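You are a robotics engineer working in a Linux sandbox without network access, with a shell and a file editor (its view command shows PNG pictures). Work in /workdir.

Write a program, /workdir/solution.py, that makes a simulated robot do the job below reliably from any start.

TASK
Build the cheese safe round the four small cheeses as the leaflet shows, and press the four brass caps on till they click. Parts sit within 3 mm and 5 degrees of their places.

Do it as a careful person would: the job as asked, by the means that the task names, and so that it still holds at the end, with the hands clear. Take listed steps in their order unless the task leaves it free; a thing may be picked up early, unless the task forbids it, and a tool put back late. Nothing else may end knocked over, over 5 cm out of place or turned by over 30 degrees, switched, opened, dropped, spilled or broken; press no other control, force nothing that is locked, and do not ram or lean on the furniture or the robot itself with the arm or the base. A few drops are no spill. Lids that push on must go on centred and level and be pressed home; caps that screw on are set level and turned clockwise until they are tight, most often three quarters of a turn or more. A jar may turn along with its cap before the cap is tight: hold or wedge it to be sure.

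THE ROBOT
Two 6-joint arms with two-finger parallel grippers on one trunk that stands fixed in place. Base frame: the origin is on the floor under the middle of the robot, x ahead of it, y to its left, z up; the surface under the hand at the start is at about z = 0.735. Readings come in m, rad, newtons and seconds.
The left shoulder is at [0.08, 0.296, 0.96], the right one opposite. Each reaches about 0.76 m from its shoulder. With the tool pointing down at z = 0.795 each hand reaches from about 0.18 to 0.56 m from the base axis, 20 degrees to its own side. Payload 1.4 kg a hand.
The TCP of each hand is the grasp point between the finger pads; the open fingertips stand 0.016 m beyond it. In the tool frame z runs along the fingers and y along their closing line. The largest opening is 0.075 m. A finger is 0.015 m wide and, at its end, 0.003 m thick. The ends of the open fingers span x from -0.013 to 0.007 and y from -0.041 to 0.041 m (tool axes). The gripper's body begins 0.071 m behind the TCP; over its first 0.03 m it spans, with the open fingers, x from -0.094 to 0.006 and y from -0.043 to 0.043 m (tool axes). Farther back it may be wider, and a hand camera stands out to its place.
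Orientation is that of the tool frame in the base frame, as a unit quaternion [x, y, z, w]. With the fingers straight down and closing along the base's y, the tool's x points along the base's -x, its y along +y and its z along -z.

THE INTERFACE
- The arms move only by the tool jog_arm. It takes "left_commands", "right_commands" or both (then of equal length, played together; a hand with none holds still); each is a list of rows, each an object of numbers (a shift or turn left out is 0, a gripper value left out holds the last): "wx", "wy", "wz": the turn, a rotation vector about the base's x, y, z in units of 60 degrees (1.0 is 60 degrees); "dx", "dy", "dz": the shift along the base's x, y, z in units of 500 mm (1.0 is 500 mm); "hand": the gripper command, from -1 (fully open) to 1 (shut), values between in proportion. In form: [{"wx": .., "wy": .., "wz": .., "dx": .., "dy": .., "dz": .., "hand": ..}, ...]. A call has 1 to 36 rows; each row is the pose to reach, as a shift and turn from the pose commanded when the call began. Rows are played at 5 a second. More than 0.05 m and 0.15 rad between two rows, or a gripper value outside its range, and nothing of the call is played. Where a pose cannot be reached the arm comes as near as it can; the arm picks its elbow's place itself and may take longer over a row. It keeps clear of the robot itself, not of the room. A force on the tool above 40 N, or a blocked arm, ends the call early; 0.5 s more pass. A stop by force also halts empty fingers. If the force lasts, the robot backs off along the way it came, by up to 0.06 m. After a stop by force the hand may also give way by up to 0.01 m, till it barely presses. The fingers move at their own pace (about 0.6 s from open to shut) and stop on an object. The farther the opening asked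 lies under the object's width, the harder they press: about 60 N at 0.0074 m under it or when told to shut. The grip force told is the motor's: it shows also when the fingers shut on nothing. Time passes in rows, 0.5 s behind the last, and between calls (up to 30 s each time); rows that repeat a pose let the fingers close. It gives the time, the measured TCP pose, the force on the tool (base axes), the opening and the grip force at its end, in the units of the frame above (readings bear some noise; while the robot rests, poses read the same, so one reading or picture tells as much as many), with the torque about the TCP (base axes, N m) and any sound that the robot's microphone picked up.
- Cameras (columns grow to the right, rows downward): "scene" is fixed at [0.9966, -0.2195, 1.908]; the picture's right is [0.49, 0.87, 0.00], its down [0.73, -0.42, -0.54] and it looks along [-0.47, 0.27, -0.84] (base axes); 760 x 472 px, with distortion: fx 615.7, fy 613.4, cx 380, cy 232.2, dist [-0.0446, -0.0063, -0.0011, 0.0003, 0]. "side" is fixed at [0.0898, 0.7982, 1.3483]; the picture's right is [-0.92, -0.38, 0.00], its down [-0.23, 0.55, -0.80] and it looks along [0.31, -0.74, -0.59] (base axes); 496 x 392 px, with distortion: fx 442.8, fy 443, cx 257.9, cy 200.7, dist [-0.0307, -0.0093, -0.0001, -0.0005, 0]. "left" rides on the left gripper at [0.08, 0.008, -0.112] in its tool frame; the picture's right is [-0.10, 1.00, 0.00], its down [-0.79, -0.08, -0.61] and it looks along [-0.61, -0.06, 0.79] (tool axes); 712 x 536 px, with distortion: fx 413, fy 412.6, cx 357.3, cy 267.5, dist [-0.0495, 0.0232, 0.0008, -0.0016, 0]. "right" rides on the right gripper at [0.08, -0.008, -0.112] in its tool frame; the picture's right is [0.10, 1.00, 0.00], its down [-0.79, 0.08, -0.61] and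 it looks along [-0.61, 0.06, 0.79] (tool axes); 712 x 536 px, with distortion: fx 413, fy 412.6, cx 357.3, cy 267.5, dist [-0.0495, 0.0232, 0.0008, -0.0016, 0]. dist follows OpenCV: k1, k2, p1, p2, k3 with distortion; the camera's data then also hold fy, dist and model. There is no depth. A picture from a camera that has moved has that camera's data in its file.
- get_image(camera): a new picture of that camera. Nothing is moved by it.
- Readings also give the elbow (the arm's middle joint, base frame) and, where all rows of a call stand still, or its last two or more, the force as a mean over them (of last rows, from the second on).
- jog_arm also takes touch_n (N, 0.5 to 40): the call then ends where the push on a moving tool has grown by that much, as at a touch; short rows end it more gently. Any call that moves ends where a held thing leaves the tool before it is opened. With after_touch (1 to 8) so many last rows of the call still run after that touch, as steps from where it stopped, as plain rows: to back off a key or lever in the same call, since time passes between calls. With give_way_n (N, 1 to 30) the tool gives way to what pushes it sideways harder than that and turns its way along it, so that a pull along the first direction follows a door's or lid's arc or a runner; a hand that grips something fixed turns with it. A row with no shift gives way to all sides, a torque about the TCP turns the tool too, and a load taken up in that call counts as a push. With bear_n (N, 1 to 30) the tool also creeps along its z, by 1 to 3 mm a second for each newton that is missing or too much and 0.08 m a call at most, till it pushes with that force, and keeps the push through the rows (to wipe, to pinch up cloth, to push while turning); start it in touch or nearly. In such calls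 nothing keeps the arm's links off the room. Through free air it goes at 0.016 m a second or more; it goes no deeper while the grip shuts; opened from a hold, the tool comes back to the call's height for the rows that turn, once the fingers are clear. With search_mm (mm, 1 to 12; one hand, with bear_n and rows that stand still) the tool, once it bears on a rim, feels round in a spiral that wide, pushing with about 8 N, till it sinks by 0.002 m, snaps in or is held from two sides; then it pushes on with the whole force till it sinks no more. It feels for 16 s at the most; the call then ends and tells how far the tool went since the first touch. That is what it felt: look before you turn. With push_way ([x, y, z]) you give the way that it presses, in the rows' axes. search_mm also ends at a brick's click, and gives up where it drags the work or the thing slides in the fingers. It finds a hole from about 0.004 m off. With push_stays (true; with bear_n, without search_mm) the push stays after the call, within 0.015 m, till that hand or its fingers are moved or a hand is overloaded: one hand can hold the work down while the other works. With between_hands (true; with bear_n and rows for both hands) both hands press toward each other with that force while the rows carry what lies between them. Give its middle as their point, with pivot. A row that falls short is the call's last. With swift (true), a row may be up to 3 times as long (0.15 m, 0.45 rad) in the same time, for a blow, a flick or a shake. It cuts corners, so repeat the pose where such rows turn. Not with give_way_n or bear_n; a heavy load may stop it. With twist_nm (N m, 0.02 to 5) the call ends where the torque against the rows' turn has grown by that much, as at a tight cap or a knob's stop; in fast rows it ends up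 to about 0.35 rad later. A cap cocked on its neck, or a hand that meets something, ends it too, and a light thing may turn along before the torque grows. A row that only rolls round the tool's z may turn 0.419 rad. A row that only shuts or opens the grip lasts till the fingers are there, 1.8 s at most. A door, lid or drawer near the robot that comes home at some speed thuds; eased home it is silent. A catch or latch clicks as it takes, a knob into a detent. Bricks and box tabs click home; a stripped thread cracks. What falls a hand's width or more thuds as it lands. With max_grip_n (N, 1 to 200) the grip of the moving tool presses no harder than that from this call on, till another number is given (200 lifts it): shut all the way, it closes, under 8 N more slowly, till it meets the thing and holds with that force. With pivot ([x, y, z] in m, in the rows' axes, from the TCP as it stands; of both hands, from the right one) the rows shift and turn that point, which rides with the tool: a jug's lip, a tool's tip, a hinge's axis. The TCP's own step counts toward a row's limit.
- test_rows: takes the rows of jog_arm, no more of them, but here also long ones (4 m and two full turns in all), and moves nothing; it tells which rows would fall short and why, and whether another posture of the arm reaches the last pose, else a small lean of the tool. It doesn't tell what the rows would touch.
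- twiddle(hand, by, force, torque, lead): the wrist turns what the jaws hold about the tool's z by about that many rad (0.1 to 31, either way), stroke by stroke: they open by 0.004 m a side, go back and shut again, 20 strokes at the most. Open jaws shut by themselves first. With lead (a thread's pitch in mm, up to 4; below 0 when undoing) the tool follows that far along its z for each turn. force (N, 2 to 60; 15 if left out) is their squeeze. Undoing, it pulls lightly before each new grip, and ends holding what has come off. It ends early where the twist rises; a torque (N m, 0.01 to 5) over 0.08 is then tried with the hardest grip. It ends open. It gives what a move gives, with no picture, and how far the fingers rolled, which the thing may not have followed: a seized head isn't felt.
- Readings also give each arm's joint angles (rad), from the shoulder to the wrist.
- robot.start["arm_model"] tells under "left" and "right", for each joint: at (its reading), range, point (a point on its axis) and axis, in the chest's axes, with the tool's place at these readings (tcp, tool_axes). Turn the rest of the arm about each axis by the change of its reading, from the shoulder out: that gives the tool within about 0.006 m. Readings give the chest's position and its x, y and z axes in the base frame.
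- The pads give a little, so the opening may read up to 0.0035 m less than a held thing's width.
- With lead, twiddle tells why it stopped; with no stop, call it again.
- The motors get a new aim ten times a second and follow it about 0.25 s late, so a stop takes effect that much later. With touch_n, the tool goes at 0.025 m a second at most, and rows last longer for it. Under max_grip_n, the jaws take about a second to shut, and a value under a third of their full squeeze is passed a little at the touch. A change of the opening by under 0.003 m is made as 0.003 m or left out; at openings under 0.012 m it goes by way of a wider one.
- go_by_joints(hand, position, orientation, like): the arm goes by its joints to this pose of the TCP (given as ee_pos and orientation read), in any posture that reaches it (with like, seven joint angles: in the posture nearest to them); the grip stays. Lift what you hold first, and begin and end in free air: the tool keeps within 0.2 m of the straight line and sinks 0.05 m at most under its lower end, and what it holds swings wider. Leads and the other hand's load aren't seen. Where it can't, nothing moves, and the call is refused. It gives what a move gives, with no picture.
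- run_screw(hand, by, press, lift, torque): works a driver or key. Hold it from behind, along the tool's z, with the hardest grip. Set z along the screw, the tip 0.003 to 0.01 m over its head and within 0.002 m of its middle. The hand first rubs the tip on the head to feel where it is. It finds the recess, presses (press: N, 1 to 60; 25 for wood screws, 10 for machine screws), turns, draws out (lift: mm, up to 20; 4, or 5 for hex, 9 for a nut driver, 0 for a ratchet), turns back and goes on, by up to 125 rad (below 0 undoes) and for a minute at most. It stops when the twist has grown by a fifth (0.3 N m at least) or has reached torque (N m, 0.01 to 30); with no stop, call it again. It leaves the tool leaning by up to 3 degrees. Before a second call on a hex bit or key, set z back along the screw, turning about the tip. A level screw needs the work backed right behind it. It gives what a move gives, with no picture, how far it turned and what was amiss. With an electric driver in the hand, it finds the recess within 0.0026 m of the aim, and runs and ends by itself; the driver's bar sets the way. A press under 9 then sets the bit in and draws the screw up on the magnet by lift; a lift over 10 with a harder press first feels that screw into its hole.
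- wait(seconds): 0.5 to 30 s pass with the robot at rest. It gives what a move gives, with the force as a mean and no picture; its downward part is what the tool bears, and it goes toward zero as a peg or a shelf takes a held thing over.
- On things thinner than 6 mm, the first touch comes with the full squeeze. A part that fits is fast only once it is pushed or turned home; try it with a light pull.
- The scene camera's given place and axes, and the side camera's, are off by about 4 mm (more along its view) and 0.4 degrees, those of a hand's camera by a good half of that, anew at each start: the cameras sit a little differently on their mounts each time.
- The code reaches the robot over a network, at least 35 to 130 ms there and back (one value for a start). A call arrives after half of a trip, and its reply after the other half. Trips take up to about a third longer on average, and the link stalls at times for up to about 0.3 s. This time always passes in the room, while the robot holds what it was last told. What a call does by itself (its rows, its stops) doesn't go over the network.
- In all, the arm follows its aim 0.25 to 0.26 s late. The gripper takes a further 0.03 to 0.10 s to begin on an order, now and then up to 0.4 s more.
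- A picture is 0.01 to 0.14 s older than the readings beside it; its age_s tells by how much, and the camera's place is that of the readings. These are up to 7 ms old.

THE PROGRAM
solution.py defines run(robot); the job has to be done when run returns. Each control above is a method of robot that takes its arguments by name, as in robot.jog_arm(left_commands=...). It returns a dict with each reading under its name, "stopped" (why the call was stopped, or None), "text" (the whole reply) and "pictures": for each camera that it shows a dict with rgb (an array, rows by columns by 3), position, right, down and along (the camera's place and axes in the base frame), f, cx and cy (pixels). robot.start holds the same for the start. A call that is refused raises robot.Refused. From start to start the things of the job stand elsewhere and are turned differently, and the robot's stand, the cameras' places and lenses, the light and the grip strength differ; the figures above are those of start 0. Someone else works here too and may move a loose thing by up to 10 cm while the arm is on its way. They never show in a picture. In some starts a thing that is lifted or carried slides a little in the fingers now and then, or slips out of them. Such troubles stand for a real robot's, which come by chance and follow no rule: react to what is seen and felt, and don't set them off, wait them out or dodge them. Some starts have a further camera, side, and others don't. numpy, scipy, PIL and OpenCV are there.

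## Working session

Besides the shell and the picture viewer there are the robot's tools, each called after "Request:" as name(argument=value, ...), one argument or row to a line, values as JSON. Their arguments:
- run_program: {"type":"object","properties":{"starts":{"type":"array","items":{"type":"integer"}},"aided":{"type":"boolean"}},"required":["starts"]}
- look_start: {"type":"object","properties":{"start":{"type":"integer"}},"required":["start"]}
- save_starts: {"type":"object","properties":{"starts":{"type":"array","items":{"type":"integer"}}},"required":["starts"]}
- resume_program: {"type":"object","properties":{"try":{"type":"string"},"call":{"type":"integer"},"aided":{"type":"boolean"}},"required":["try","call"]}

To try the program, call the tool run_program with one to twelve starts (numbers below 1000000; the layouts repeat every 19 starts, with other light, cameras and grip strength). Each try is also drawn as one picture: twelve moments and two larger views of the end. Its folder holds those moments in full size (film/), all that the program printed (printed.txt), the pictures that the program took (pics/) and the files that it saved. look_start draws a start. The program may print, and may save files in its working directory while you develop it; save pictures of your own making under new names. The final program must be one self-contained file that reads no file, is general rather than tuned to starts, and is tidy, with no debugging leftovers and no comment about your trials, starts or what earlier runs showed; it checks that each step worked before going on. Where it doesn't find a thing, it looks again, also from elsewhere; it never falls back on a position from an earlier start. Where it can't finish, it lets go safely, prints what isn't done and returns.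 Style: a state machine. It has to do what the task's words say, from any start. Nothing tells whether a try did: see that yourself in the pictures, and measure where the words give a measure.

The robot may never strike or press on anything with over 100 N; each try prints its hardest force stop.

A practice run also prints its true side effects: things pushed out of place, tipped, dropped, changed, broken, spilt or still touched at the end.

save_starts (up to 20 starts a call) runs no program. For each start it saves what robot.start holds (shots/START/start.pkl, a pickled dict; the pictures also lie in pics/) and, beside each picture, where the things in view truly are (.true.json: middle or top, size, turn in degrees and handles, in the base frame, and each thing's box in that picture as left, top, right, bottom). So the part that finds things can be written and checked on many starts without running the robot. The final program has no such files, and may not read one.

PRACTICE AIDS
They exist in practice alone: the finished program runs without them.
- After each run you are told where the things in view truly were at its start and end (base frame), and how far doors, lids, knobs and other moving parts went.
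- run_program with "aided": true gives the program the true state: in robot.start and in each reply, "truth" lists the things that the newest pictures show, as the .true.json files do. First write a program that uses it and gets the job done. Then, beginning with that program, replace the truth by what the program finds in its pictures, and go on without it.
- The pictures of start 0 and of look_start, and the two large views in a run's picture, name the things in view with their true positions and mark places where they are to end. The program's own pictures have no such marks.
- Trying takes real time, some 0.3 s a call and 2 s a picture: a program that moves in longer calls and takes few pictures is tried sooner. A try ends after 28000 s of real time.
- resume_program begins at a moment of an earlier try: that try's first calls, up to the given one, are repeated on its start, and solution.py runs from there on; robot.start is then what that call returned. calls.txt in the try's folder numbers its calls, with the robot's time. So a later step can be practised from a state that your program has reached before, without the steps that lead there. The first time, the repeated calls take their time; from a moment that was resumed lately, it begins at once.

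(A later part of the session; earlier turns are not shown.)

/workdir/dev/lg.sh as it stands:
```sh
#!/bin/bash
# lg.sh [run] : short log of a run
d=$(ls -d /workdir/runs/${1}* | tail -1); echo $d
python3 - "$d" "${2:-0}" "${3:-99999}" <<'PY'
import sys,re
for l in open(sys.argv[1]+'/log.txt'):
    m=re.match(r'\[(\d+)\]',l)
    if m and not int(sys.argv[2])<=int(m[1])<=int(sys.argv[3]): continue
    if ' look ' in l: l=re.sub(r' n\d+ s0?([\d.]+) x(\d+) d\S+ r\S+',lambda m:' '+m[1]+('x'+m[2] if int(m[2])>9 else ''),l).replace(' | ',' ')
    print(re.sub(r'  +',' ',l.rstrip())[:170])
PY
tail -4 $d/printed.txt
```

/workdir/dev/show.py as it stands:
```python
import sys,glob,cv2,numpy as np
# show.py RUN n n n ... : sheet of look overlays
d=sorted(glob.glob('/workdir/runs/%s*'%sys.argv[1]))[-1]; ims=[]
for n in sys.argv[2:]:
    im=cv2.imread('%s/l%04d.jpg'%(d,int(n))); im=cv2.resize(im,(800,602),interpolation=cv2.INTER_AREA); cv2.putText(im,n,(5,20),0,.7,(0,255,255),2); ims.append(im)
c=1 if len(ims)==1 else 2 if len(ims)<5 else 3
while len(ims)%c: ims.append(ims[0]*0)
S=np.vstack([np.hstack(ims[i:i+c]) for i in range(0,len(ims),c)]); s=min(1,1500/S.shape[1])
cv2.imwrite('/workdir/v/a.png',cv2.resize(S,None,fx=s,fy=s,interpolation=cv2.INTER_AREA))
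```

```bash
cd /workdir; dev/lg.sh 022_start0 315 480 | grep -v "== " | cut -c1-140
```

```text
/workdir/runs/022_start0
[315] look left 0.1s roof0 .71 panel0 .60 post2 .84x21
[315] offset [ -3.84 1.76 138.09 0.03 0.76 0.38] [1.01 0.65 0.56 0.26 0.2 0.3 ]
[318] look right 0.2s base0 1.00 panel0 .74 post2 .77 post3 .77x11 post1 .65
[318] offset [ -4.3 -2.31 115.73 -1.01 0.66 0.06] [0.26 0.59 0.39 0.2 0.15 0.27]
[319] look left 0.1s roof0 .71 panel0 .53 post2 .79 post1 .56 panel0 .59
[319] offset [ -4.15 -2.55 116.04 -1.08 0.66 0.03] [0.22 0.44 0.29 0.17 0.13 0.25]
[324] look right 0.2s base0 .42 panel0 .76 post2 .64 post3 .71 post1 .70 base0 .42 base0 1.00
[324] offset [ 0.73 2.04 118.85 1.38 -0.18 0.03] [0.76 0.67 0.53 0.29 0.34 0.26]
[325] look left 0.1s roof0 .76 panel0 .59 post2 .91
[325] offset [ 0.83 2.57 119. 1.11 -0.2 0.12] [0.51 0.52 0.36 0.21 0.21 0.25]
[325] miss [ 0.21 0.8 -0. 0. 0.11 0.12]
[326] nod [ -0.68 -1.21 103.44 -0.67 0.32 -0.07] [-5.11 0.14 -2.25]
[327] press [-0.78 -0.83 92.54 -0.14 0.23 -0.13] [-0.24 -0.5 -0.19]
[329] down [-1.8 -0.46 -1.03 0.26 0.35 -0.18] [-1.23 -0.1 3.44]
[331] look right 0.2s base0 .55 post2 .80 panel0 .62 post1 .72 post3 .83 base0 .57
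[331] offset [-0.48 -1.06 -0.6 -0.15 -0.07 -0.26] [1.27 0.61 0.7 0.22 0.61 0.45]
[332] look left 0.1s roof0 .72 post3 .63 post2 .90 post1 .63
[332] offset [-0.92 -0.81 -0.71 -0.06 0.14 -0.06] [1.22 0.48 0.48 0.2 0.59 0.43]
[335] look right 0.2s base0 .47 panel0 .65 post2 .72 post1 .58 post3 .70 base0 .46 base0 1.00
[335] offset [-0.02 -1.54 -0.85 0.04 0.16 -0.18] [1.11 0.85 1.24 0.28 0.8 0.71]
[336] look left 0.2s roof0 .72 panel0 1.00 post2 .94 post1 .94 post3 .55x12 post3 .55x12 post3 .95
[336] offset [ 2.25 -0.61 -1.74 -0.22 -0.53 -0.49] [0.45 0.42 0.27 0.19 0.32 0.25]
[336] move panel left 0.5 [0.33 0.39 0.74] [0.44 0.05 0.76] Place tilt 20 20 [ 0. 0. 107.] 0.0
[340] look left 0.1s panel3 .65 panel2 .70 panel1 .85
[340] reach True 0.12853506111338195 0.02683920828367573
[342] look left 0.1s panel1 .69 panel2 .71 !panel3 .54
[344] grasp miss [ 1.03 -0.12 1.71] opening 10.9 59.9
[346] look left 0.1s panel1 .86 panel2 .62 panel3 .57
[346] in hand [-0.52 -0.19 0.93 -0.19 -2.44 0.17]
[349] look left 0.1s panel1 .71 panel0 .87 post3 .92x14
[349] offset [ 0.46 1.71 136.31 0.13 0.25 0.39] [1.03 0.57 0.72 0.22 0.28 0.26]
[352] look right 0.3s roof0 1.00 panel1 .53 base0 .38 post2 .42 post1 .82 panel1 .50 panel1 .76 base0 .43 base0 .71 post2 .86x13
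[352] offset [ -3.27 3.06 114.05 1.61 4.68 0.47] [0.44 0.78 1.03 0.3 0.31 0.34]
[353] look left 0.1s panel1 .55 !panel0 .45 post3 .77 panel1 .57
[353] offset [ -3.6 3.5 114.4 1.04 4.49 0.6 ] [0.37 0.5 0.67 0.21 0.26 0.25]
[358] look right 0.2s roof0 1.00 panel1 .76 base0 .73 post2 .45 post1 .81 post2 .40 post2 .94
[358] offset [ 0.66 -1.71 114.83 -0.54 -0.58 -0.22] [0.32 1.3 0.92 0.31 0.25 0.88]
[359] look left 0.2s !panel1 .49 panel0 .73 post3 .81 post1 .94 !panel1 .49 !panel1 .61 !panel1 .58
[359] offset [ 0.62 -1.71 114.86 -0.46 -0.7 -0.25] [0.32 1.23 0.75 0.31 0.24 0.87]
[359] miss [-2.38 -1.25 0.03 -0.07 -0.19 -0.25]
[361] look right 0.2s roof0 .99 panel1 .75 base0 .69 post2 .89 post1 .84
[361] offset [ 2.12 -1.38 115.57 -0.47 -0.8 -0.36] [0.26 0.98 0.74 0.24 0.19 0.64]
[362] look left 0.2s !panel1 .46 panel0 .76 post3 .87 post1 1.00 !panel1 .50 !panel1 .57 !panel1 .51
[362] offset [ 2.11 -1.3 115.56 -0.43 -0.83 -0.35] [0.25 0.94 0.7 0.24 0.18 0.63]
[362] miss [-0.84 -0.71 0.03 0.02 -0.24 -0.36]
[365] look right 0.2s roof0 .97 panel1 .72 base0 .68 post2 .95 post1 .85
[365] offset [ 2.84 -0.87 117.26 -0.59 -0.68 -0.07] [0.24 0.85 0.73 0.21 0.16 0.53]
[366] look left 0.2s !panel1 .44 panel0 .70 post3 .84 post1 .92 !panel1 .45 !panel1 .60 !panel1 .58
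[366] offset [ 2.91 -0.58 117.21 -0.53 -0.71 -0.06] [0.23 0.81 0.68 0.21 0.16 0.53]
[366] miss [-0.17 0.22 0.03 0.05 0.05 -0.06]
[367] nod [ 1.71 0.5 106.32 0.19 0.23 -0.08] [-0.15 0.39 -0.25]
[368] press [ 0.39 1.76 95.13 0.5 0.23 0.03] [-1.17 1.04 -0.79]
[370] down [-3.31 2.49 -1.77 0.3 0.51 -0.09] [-1.19 0.98 3.07]
[372] look right 0.2s roof0 .60 base0 .48 post2 .68 panel1 .77 post1 .64 base0 .49 base0 .73x24
[372] offset [-1.6 9.97 -0.14 -0.8 -0.22 -0.06] [1.78 1. 1.42 0.54 1.06 0.63]
[373] look left 0.2s panel1 .60 !panel0 .44 !post3 .43x14 post2 .12 post2 .12 post2 .79x20
[373] offset [-1.7 5.03 0.98 -0.28 0.35 0.1 ] [1.12 0.73 0.81 0.31 0.41 0.29]
[376] look right 0.2s !roof0 .54 panel1 .71 base0 .79 post2 .93 post1 .46 post1 .46 post1 .55 post1 .93
[376] offset [-0.66 -1.09 1.22 0.02 -0.26 -0.52] [1.28 0.92 1.48 0.3 0.78 0.53]
[377] look left 0.1s panel1 .98 !panel0 .31 !post3 .46x18 post1 .94
[377] offset [-1.52 -0.85 -0.11 -0.13 0.43 0.07] [0.69 0.75 0.77 0.28 0.29 0.29]
[377] move panel left 0.3 [0.38 0.39 0.74] [0.37 0.12 0.76] Place tilt 20 19 [ 0. 0. 107.] 0.0
[380] look left 0.1s panel3 .75 panel2 .87
[380] reach True 0.01121476696017944 0.0054100476388398685
[382] look left 0.1s panel2 .70 panel3 .66
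[386] grasp miss [ 0.26 0.61 -0.2 ] opening 10.9 59.9
[388] look left 0.1s panel2 .95 panel3 .68
[388] in hand [-0.41 -0.24 0.08 -0.37 -1.12 0.09]
[391] look left 0.1s roof0 .87 panel2 .72 panel1 .74 panel0 .65
[391] offset [ -3.84 4.61 134.85 0.34 0.75 0.37] [1.15 0.69 0.72 0.29 0.41 0.38]
[394] look right 0.3s panel2 .60 roof0 1.00 base0 .51 post2 .61 post0 .29 base0 .52 base0 .72 post0 .42 post0 .87x10
[394] offset [ 4.37 0.99 120.05 0.05 1.09 -0.23] [1.31 1.09 0.99 0.24 0.47 0.71]
[395] look left 0.1s roof0 .87 panel2 .74 !panel1 .36 panel0 .63 post2 .76
[395] offset [ 4.38 0.97 119.74 0.06 1.26 -0.2 ] [1.09 1.02 0.83 0.23 0.44 0.7 ]
[398] look right 0.2s panel2 .61 base0 .59 roof0 1.00 post2 .72x21 post0 .72
[398] offset [ 0.23 1.07 115.89 0.69 -0.98 -0.41] [1.04 0.79 0.76 0.18 0.35 0.52]
[399] look left 0.1s panel2 .68 roof0 .86 !panel1 .37x11 panel0 .65 post2 .95
[399] offset [ 0.1 1.06 115.61 0.68 -0.95 -0.46] [0.94 0.76 0.69 0.18 0.35 0.51]
[399] miss [ 0.07 -0.61 0. -0.15 -0.44 -0.46]
[400] nod [ 0.03 0.62 108.21 -0.34 -0.42 -0.22] [-1.62 1. 0.08]
[401] press [ 1.09 0.36 107.95 0.81 -0.9 0.43] [-1.14 0.04 4.1 ]
[401] TROUBLE stuck
[404] look left 0.1s panel2 .72 roof0 .90 !panel1 .54x15 !post1 .46 post2 .77
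[404] offset [ -0.94 -1.32 138.11 -0.64 -0.28 -0.17] [1.51 0.86 1. 0.25 0.43 0.52]
[407] look right 0.3s !panel2 .54 base0 .66 roof0 1.00 post2 .72 post0 .65 !panel2 .53 !panel2 .59 !panel2 .60
[407] offset [ -1.71 -0.75 120.27 -0.64 0.03 -0.09] [1.56 1.03 1.03 0.26 0.41 0.47]
[408] look left 0.1s panel2 .71 roof0 .91 !panel1 .50x11 panel0 .67 post2 .84
[408] offset [ -2.2 -1.14 120.17 -0.73 0.11 -0.09] [1.23 0.73 0.83 0.19 0.36 0.45]
[410] look right 0.2s panel2 .50 base0 .55 roof0 1.00 post2 .72 post0 .76 panel2 .46 panel2 .85
[410] offset [ -5.47 2.21 115.57 1.17 1.21 -0.05] [1.07 0.69 0.93 0.21 0.36 0.48]
[411] look left 0.1s roof0 .85 panel2 .56 panel1 .57x10 panel0 .76
[411] offset [ -5.37 2.27 115.39 1.06 1.18 -0.25] [0.87 0.6 0.65 0.17 0.29 0.39]
[411] miss [-5.35 0.51 0.01 0.27 1.68 -0.27]
[416] look right 0.2s panel2 .84 base0 .52 roof0 .93 post2 .64 post0 .87 base0 .52 base0 .66
[416] offset [ 3.98 0.62 115.37 1.09 -0.75 -0.07] [1.26 0.88 0.99 0.39 0.5 0.4 ]
[417] look left 0.2s roof0 .84 !panel2 .50 panel1 .66x17 post1 .82 post2 .79 !panel2 .50 !panel2 .64 !panel2 .60
[417] offset [ 1.33 1.68 114.24 0.69 -1.62 -0.07] [0.93 0.63 0.64 0.19 0.36 0.38]
[417] miss [ 3.58 -0.05 0.03 0.07 -1.22 -0.08]
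[419] look right 0.2s panel2 .85 base0 .67 roof0 .91 !panel1 .21 post2 .59x13 post0 .49 post0 .49 post0 .83
[419] offset [ -5.28 2.42 116.06 1.08 -1.05 0.02] [1.06 0.92 0.82 0.21 0.39 0.71]
[420] look left 0.2s roof0 .86 !panel2 .48 panel1 .81 post1 .73 !panel2 .48 !panel2 .52 !panel2 .64
[420] offset [ -5.54 2.54 115.92 1.07 -1.05 0.09] [1.02 0.91 0.8 0.21 0.39 0.7 ]
[420] miss [-2.55 0.64 0.05 0.21 -0.49 0.06]
[422] look right 0.2s panel2 .88 base0 .69 roof0 .89 !panel1 .29 post2 .60 post0 .85
[422] offset [ -3.62 2.68 117.31 1.26 -0.78 0.03] [0.99 0.76 0.76 0.17 0.31 0.52]
[423] look left 0.2s roof0 .85 panel2 .49 panel1 .64 post1 .77 panel2 .54 panel2 .59 panel2 .70
[423] offset [ -1.8 1.43 117.11 0.55 -1.55 0.21] [1.63 0.88 1.06 0.28 0.45 0.52]
[423] miss [ 1.07 -0.62 0.04 -0.48 -0.87 0.19]
[424] nod [ -2.23 -1.19 105.2 -1.37 -0.33 0.14] [-2.18 1.08 -0.88]
[425] press [ -3.46 0.24 104.56 0.55 -0.22 0.56] [-1.84 -0.4 3.47]
[425] TROUBLE stuck
[428] look left 0.2s roof0 .89 panel2 .51 panel1 .70 post1 .66 post2 .89 panel2 .60
[428] offset [ -8.35 1.33 138.76 0.94 1.01 -0.35] [1.62 0.87 1.06 0.28 0.43 0.53]
[430] look right 0.2s panel2 .82 base0 .67 roof0 .69 post2 .51 post0 .79 post2 .50 post2 .89
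[430] offset [ -4.5 -0.38 121.05 0.1 0.42 -0.17] [0.95 0.71 0.77 0.18 0.3 0.46]
[431] look left 0.2s roof0 .87 panel2 .61 panel1 .73 post1 .77 post2 .93
[431] offset [ -4.63 -0.28 120.96 0.06 0.38 -0.12] [0.9 0.69 0.72 0.17 0.3 0.44]
[433] look right 0.2s panel2 .85 roof0 .56 base0 .67 post2 .89 post0 .78
[433] offset [ -2.04 1.09 116.2 0.75 -0.52 -0.23] [0.9 0.66 0.71 0.15 0.27 0.4 ]
[434] look left 0.2s roof0 .85 panel2 .48 panel1 .70 post1 .72 post2 1.00 panel2 .51 panel2 .66
[434] offset [ -3.41 1.32 117.65 0.83 -0.4 -0.27] [1.48 0.78 0.97 0.27 0.38 0.41]
[434] miss [-0.67 -0.8 0.04 -0.28 0.33 -0.3 ]
[439] look right 0.2s panel2 .84 !roof0 .35 base0 .61 post2 .91 post0 .69
[439] offset [ -0.74 1.35 114.23 0.68 -0.79 0.03] [0.88 0.64 0.71 0.16 0.27 0.38]
[440] look left 0.2s roof0 .83 panel2 .57 panel1 .76 post1 .76 post2 1.00
[440] offset [ -0.78 1.36 114.26 0.65 -0.82 0.06] [0.83 0.62 0.66 0.15 0.26 0.36]
[440] miss [ 2.27 -0.13 0.04 0.03 -0.41 0.05]
[443] look right 0.2s panel2 .79 !roof0 .36 base0 .60 post2 .92 post0 .68
[443] offset [ -2.7 1.84 115.28 0.71 -0.55 0.09] [0.83 0.59 0.66 0.14 0.25 0.34]
[444] look left 0.2s roof0 .86 panel2 .69 panel1 .78 post1 .78 post2 1.00
[444] offset [ -2.97 1.97 115.16 0.68 -0.56 0.16] [0.79 0.58 0.64 0.14 0.25 0.34]
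[444] miss [-0.02 0.32 0.04 -0.06 -0.07 0.14]
[445] nod [ -3.56 0.3 106.24 -0.5 0.19 0.15] [-0.22 0.2 0.42]
[446] press [-3.34 -0.14 96.81 -0.11 0.26 0.16] [ 0.24 0.18 -0.41]
[448] down [ 0.9 -0.21 -1.37 0.09 -0.27 -0.33] [-0.91 0.12 2.53]
[450] look right 0.3s !roof0 .37 base0 .52 post2 .45 !panel1 .19 panel2 .69 post0 .71 base0 .52 base0 .77 post2 .77x12
[450] offset [-1.62 0.05 -0.98 0.11 -0.09 -0.1 ] [2.38 0.67 1.16 0.23 1.01 0.48]
[451] look left 0.3s roof0 .93 panel1 .65 post0 .29 panel2 .82 post2 .82 post0 .28 post0 .67x11
[451] offset [ 2.32 -0.18 -0.23 0.1 -0.35 -0.28] [1.23 0.72 0.81 0.29 0.63 0.33]
[454] look right 0.2s !roof0 .39 base0 .74 panel2 .84 post2 .46 post0 .94 post2 .46 post2 .92
[454] offset [ 2.04 -0.82 -1.47 0.04 0.78 0.93] [1.35 0.74 1.31 0.29 1.21 0.66]
[455] look left 0.2s roof0 .79 panel2 .78 panel1 .65 post2 1.00
[455] offset [ 2.99 -0.56 -1.96 -0.08 -1.24 -0.02] [0.8 0.62 0.54 0.25 0.39 0.31]
[455] move panel left 0.2 [0.43 0.39 0.74] [0.43 0.19 0.77] Place tilt 20 20 [ 0. 0. 107.] 0.0
[459] look left 0.0s panel3 .73
[459] reach True 0.004679613951940101 0.002574720246964268
[461] look left 0.0s panel3 .64
[463] grasp miss [1.26 0.72 1.84] opening 10.9 60.6
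[465] look left 0.1s panel3 .75
[465] in hand [ 1.1 -0.08 1.98 -0.63 -0.47 0.11]
[467] look left 0.2s panel3 .60 panel0 .65 panel1 .86 post1 .68
[467] offset [ 1.26 3.36 133.32 0.1 0.57 0.42] [1.29 0.65 0.91 0.27 0.54 0.32]
[470] look right 0.2s panel3 .80 !panel1 .49 base0 .71 panel2 .74 post3 .30 post0 .87 post3 .35 post3 .74
[470] offset [ -1.26 2.75 117.39 0.17 1.41 0.19] [0.85 1.47 0.74 0.48 0.43 1.03]
[471] look left 0.1s panel3 .54 !panel0 .50 panel1 .80 post1 .72 panel3 .55
[471] offset [ -1.44 2.4 117.6 0.13 1.44 0.24] [0.83 1.44 0.72 0.47 0.43 1.03]
[475] look right 0.2s panel3 .79 !panel1 .52 base0 .59 panel2 .68 post3 .73 post0 .61
[475] offset [ 1.49 2.54 115.72 -0.32 -0.79 -0.17] [0.77 1.15 0.71 0.45 0.4 0.76]
[476] look left 0.2s !panel3 .51 !panel0 .41 panel1 .80 post1 .74 !panel3 .53 !panel3 .65 !panel3 .55
[476] offset [ 1.46 2.45 115.81 -0.37 -0.78 -0.12] [0.76 1.11 0.7 0.45 0.4 0.76]
[476] miss [-0.09 -0.42 0.04 -0.03 0.08 -0.14]
[477] nod [ -0.54 2.39 105.29 0.04 0.56 -0.2 ] [-1.16 0.72 -0.68]
[478] press [ 0.93 1.5 105.32 -0.37 -0.77 -0.11] [-2.49 0.6 1.79]
[478] TROUBLE stuck
TROUBLE 511 stuck
TROUBLE 549 stuck
TROUBLE 583 stuck
583 1730 115
```

```bash
cd /workdir; python3 dev/show.py 022_start0 398 399 475 476
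```

```text
(no output)
```

View /workdir/v/a.png

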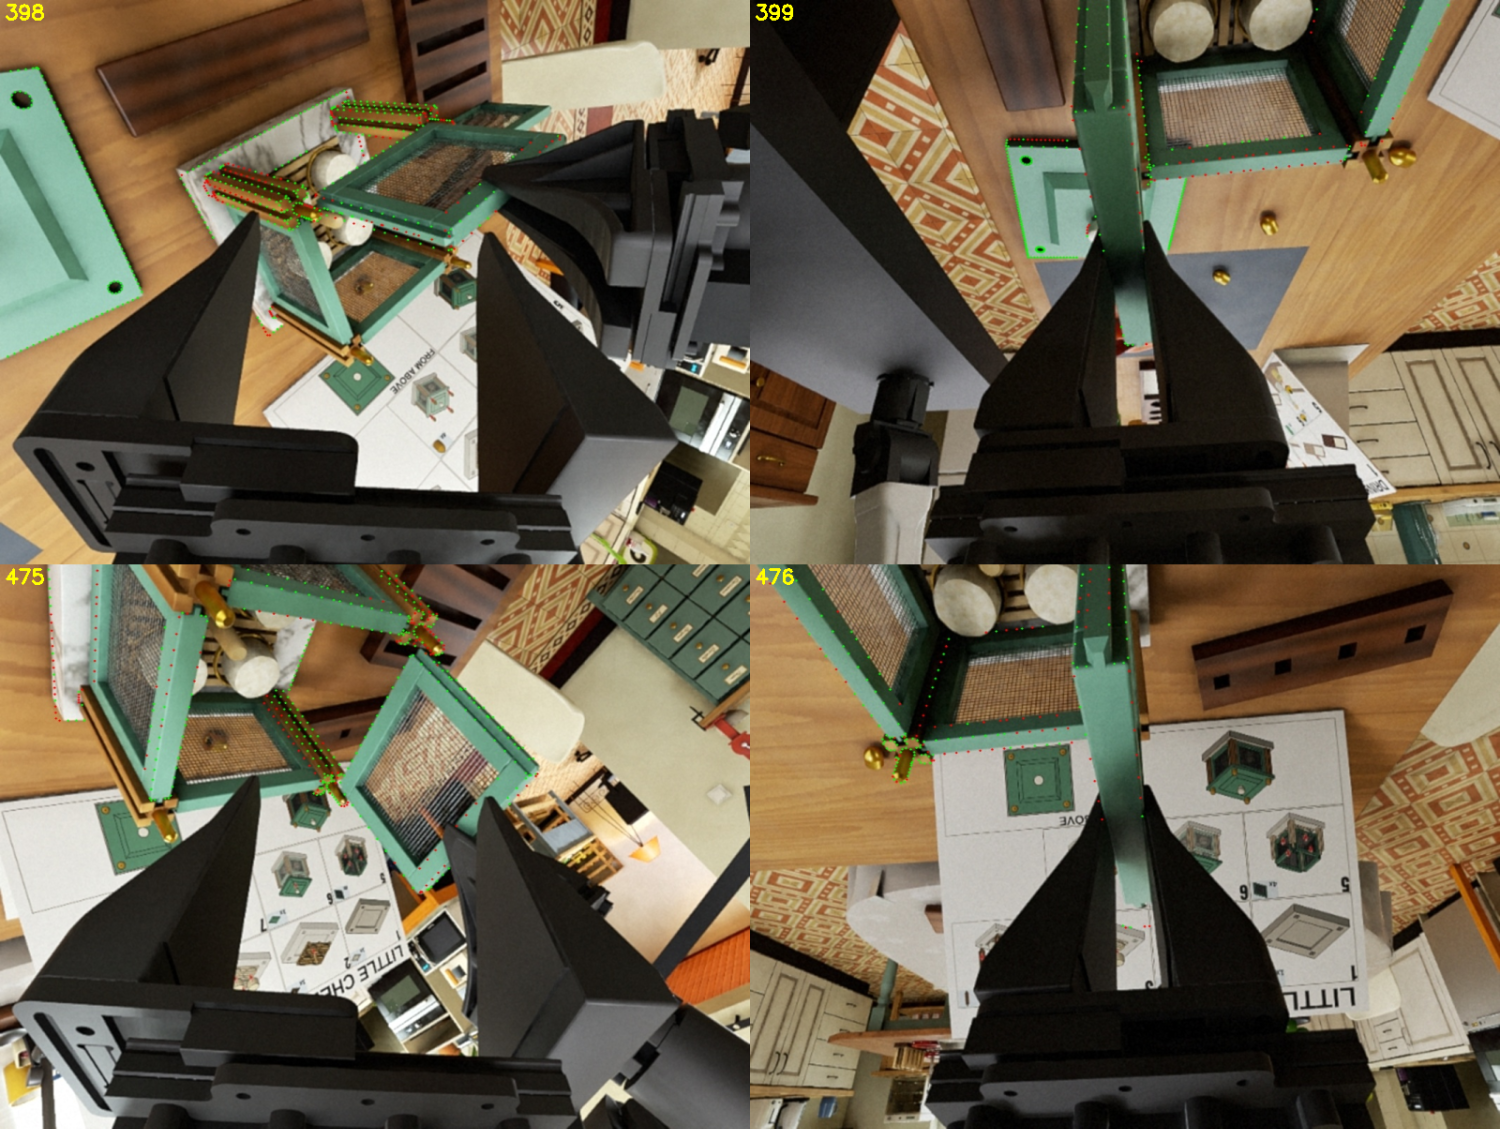

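```bash
cd /workdir; wc -l src/* dev/*.py; cat solution.py; ls runs | tail -8
```

```text
    17 src/00_head.py
    99 src/10_math.py
   167 src/20_solids.py
   111 src/25_parts.py
    46 src/26_hand.py
    81 src/30_camera.py
   107 src/40_fit.py
    86 src/45_seek.py
   199 src/50_belief.py
   255 src/60_arm.py
   312 src/70_cell.py
   203 src/75_plan.py
   302 src/80_build.py
    55 dev/armfit.py
    45 dev/batch.py
    14 dev/calib.py
    29 dev/det.py
     9 dev/ed.py
    50 dev/fake.py
    22 dev/feas.py
    66 dev/fingerfit.py
    45 dev/fit0.py
    22 dev/geom.py
    19 dev/kin_check.py
    75 dev/lib0.py
    16 dev/load.py
     9 dev/ortho.py
    43 dev/partfit.py
    10 dev/plot.py
   111 dev/rig.py
     9 dev/sheet.py
     9 dev/show.py
    12 dev/t.py
     3 dev/t2.py
    27 dev/t3.py
    18 dev/t4.py
    18 dev/tmpmodels.py
    18 dev/truth.py
    13 dev/zoom.py
  2752 total
exec(open('/workdir/dev/rig.py').read())
def run(robot):
    cell=Cell(Counted(robot)); b=Builder(cell); t0=time.time()
    drive(b,b.begin)
    print(CALLS[0],round(time.time()-t0),round(time.process_time()))
020_start0
021_start0
021_start1
021_start2
021_start3
022_start0
022_start1
022_start10
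```

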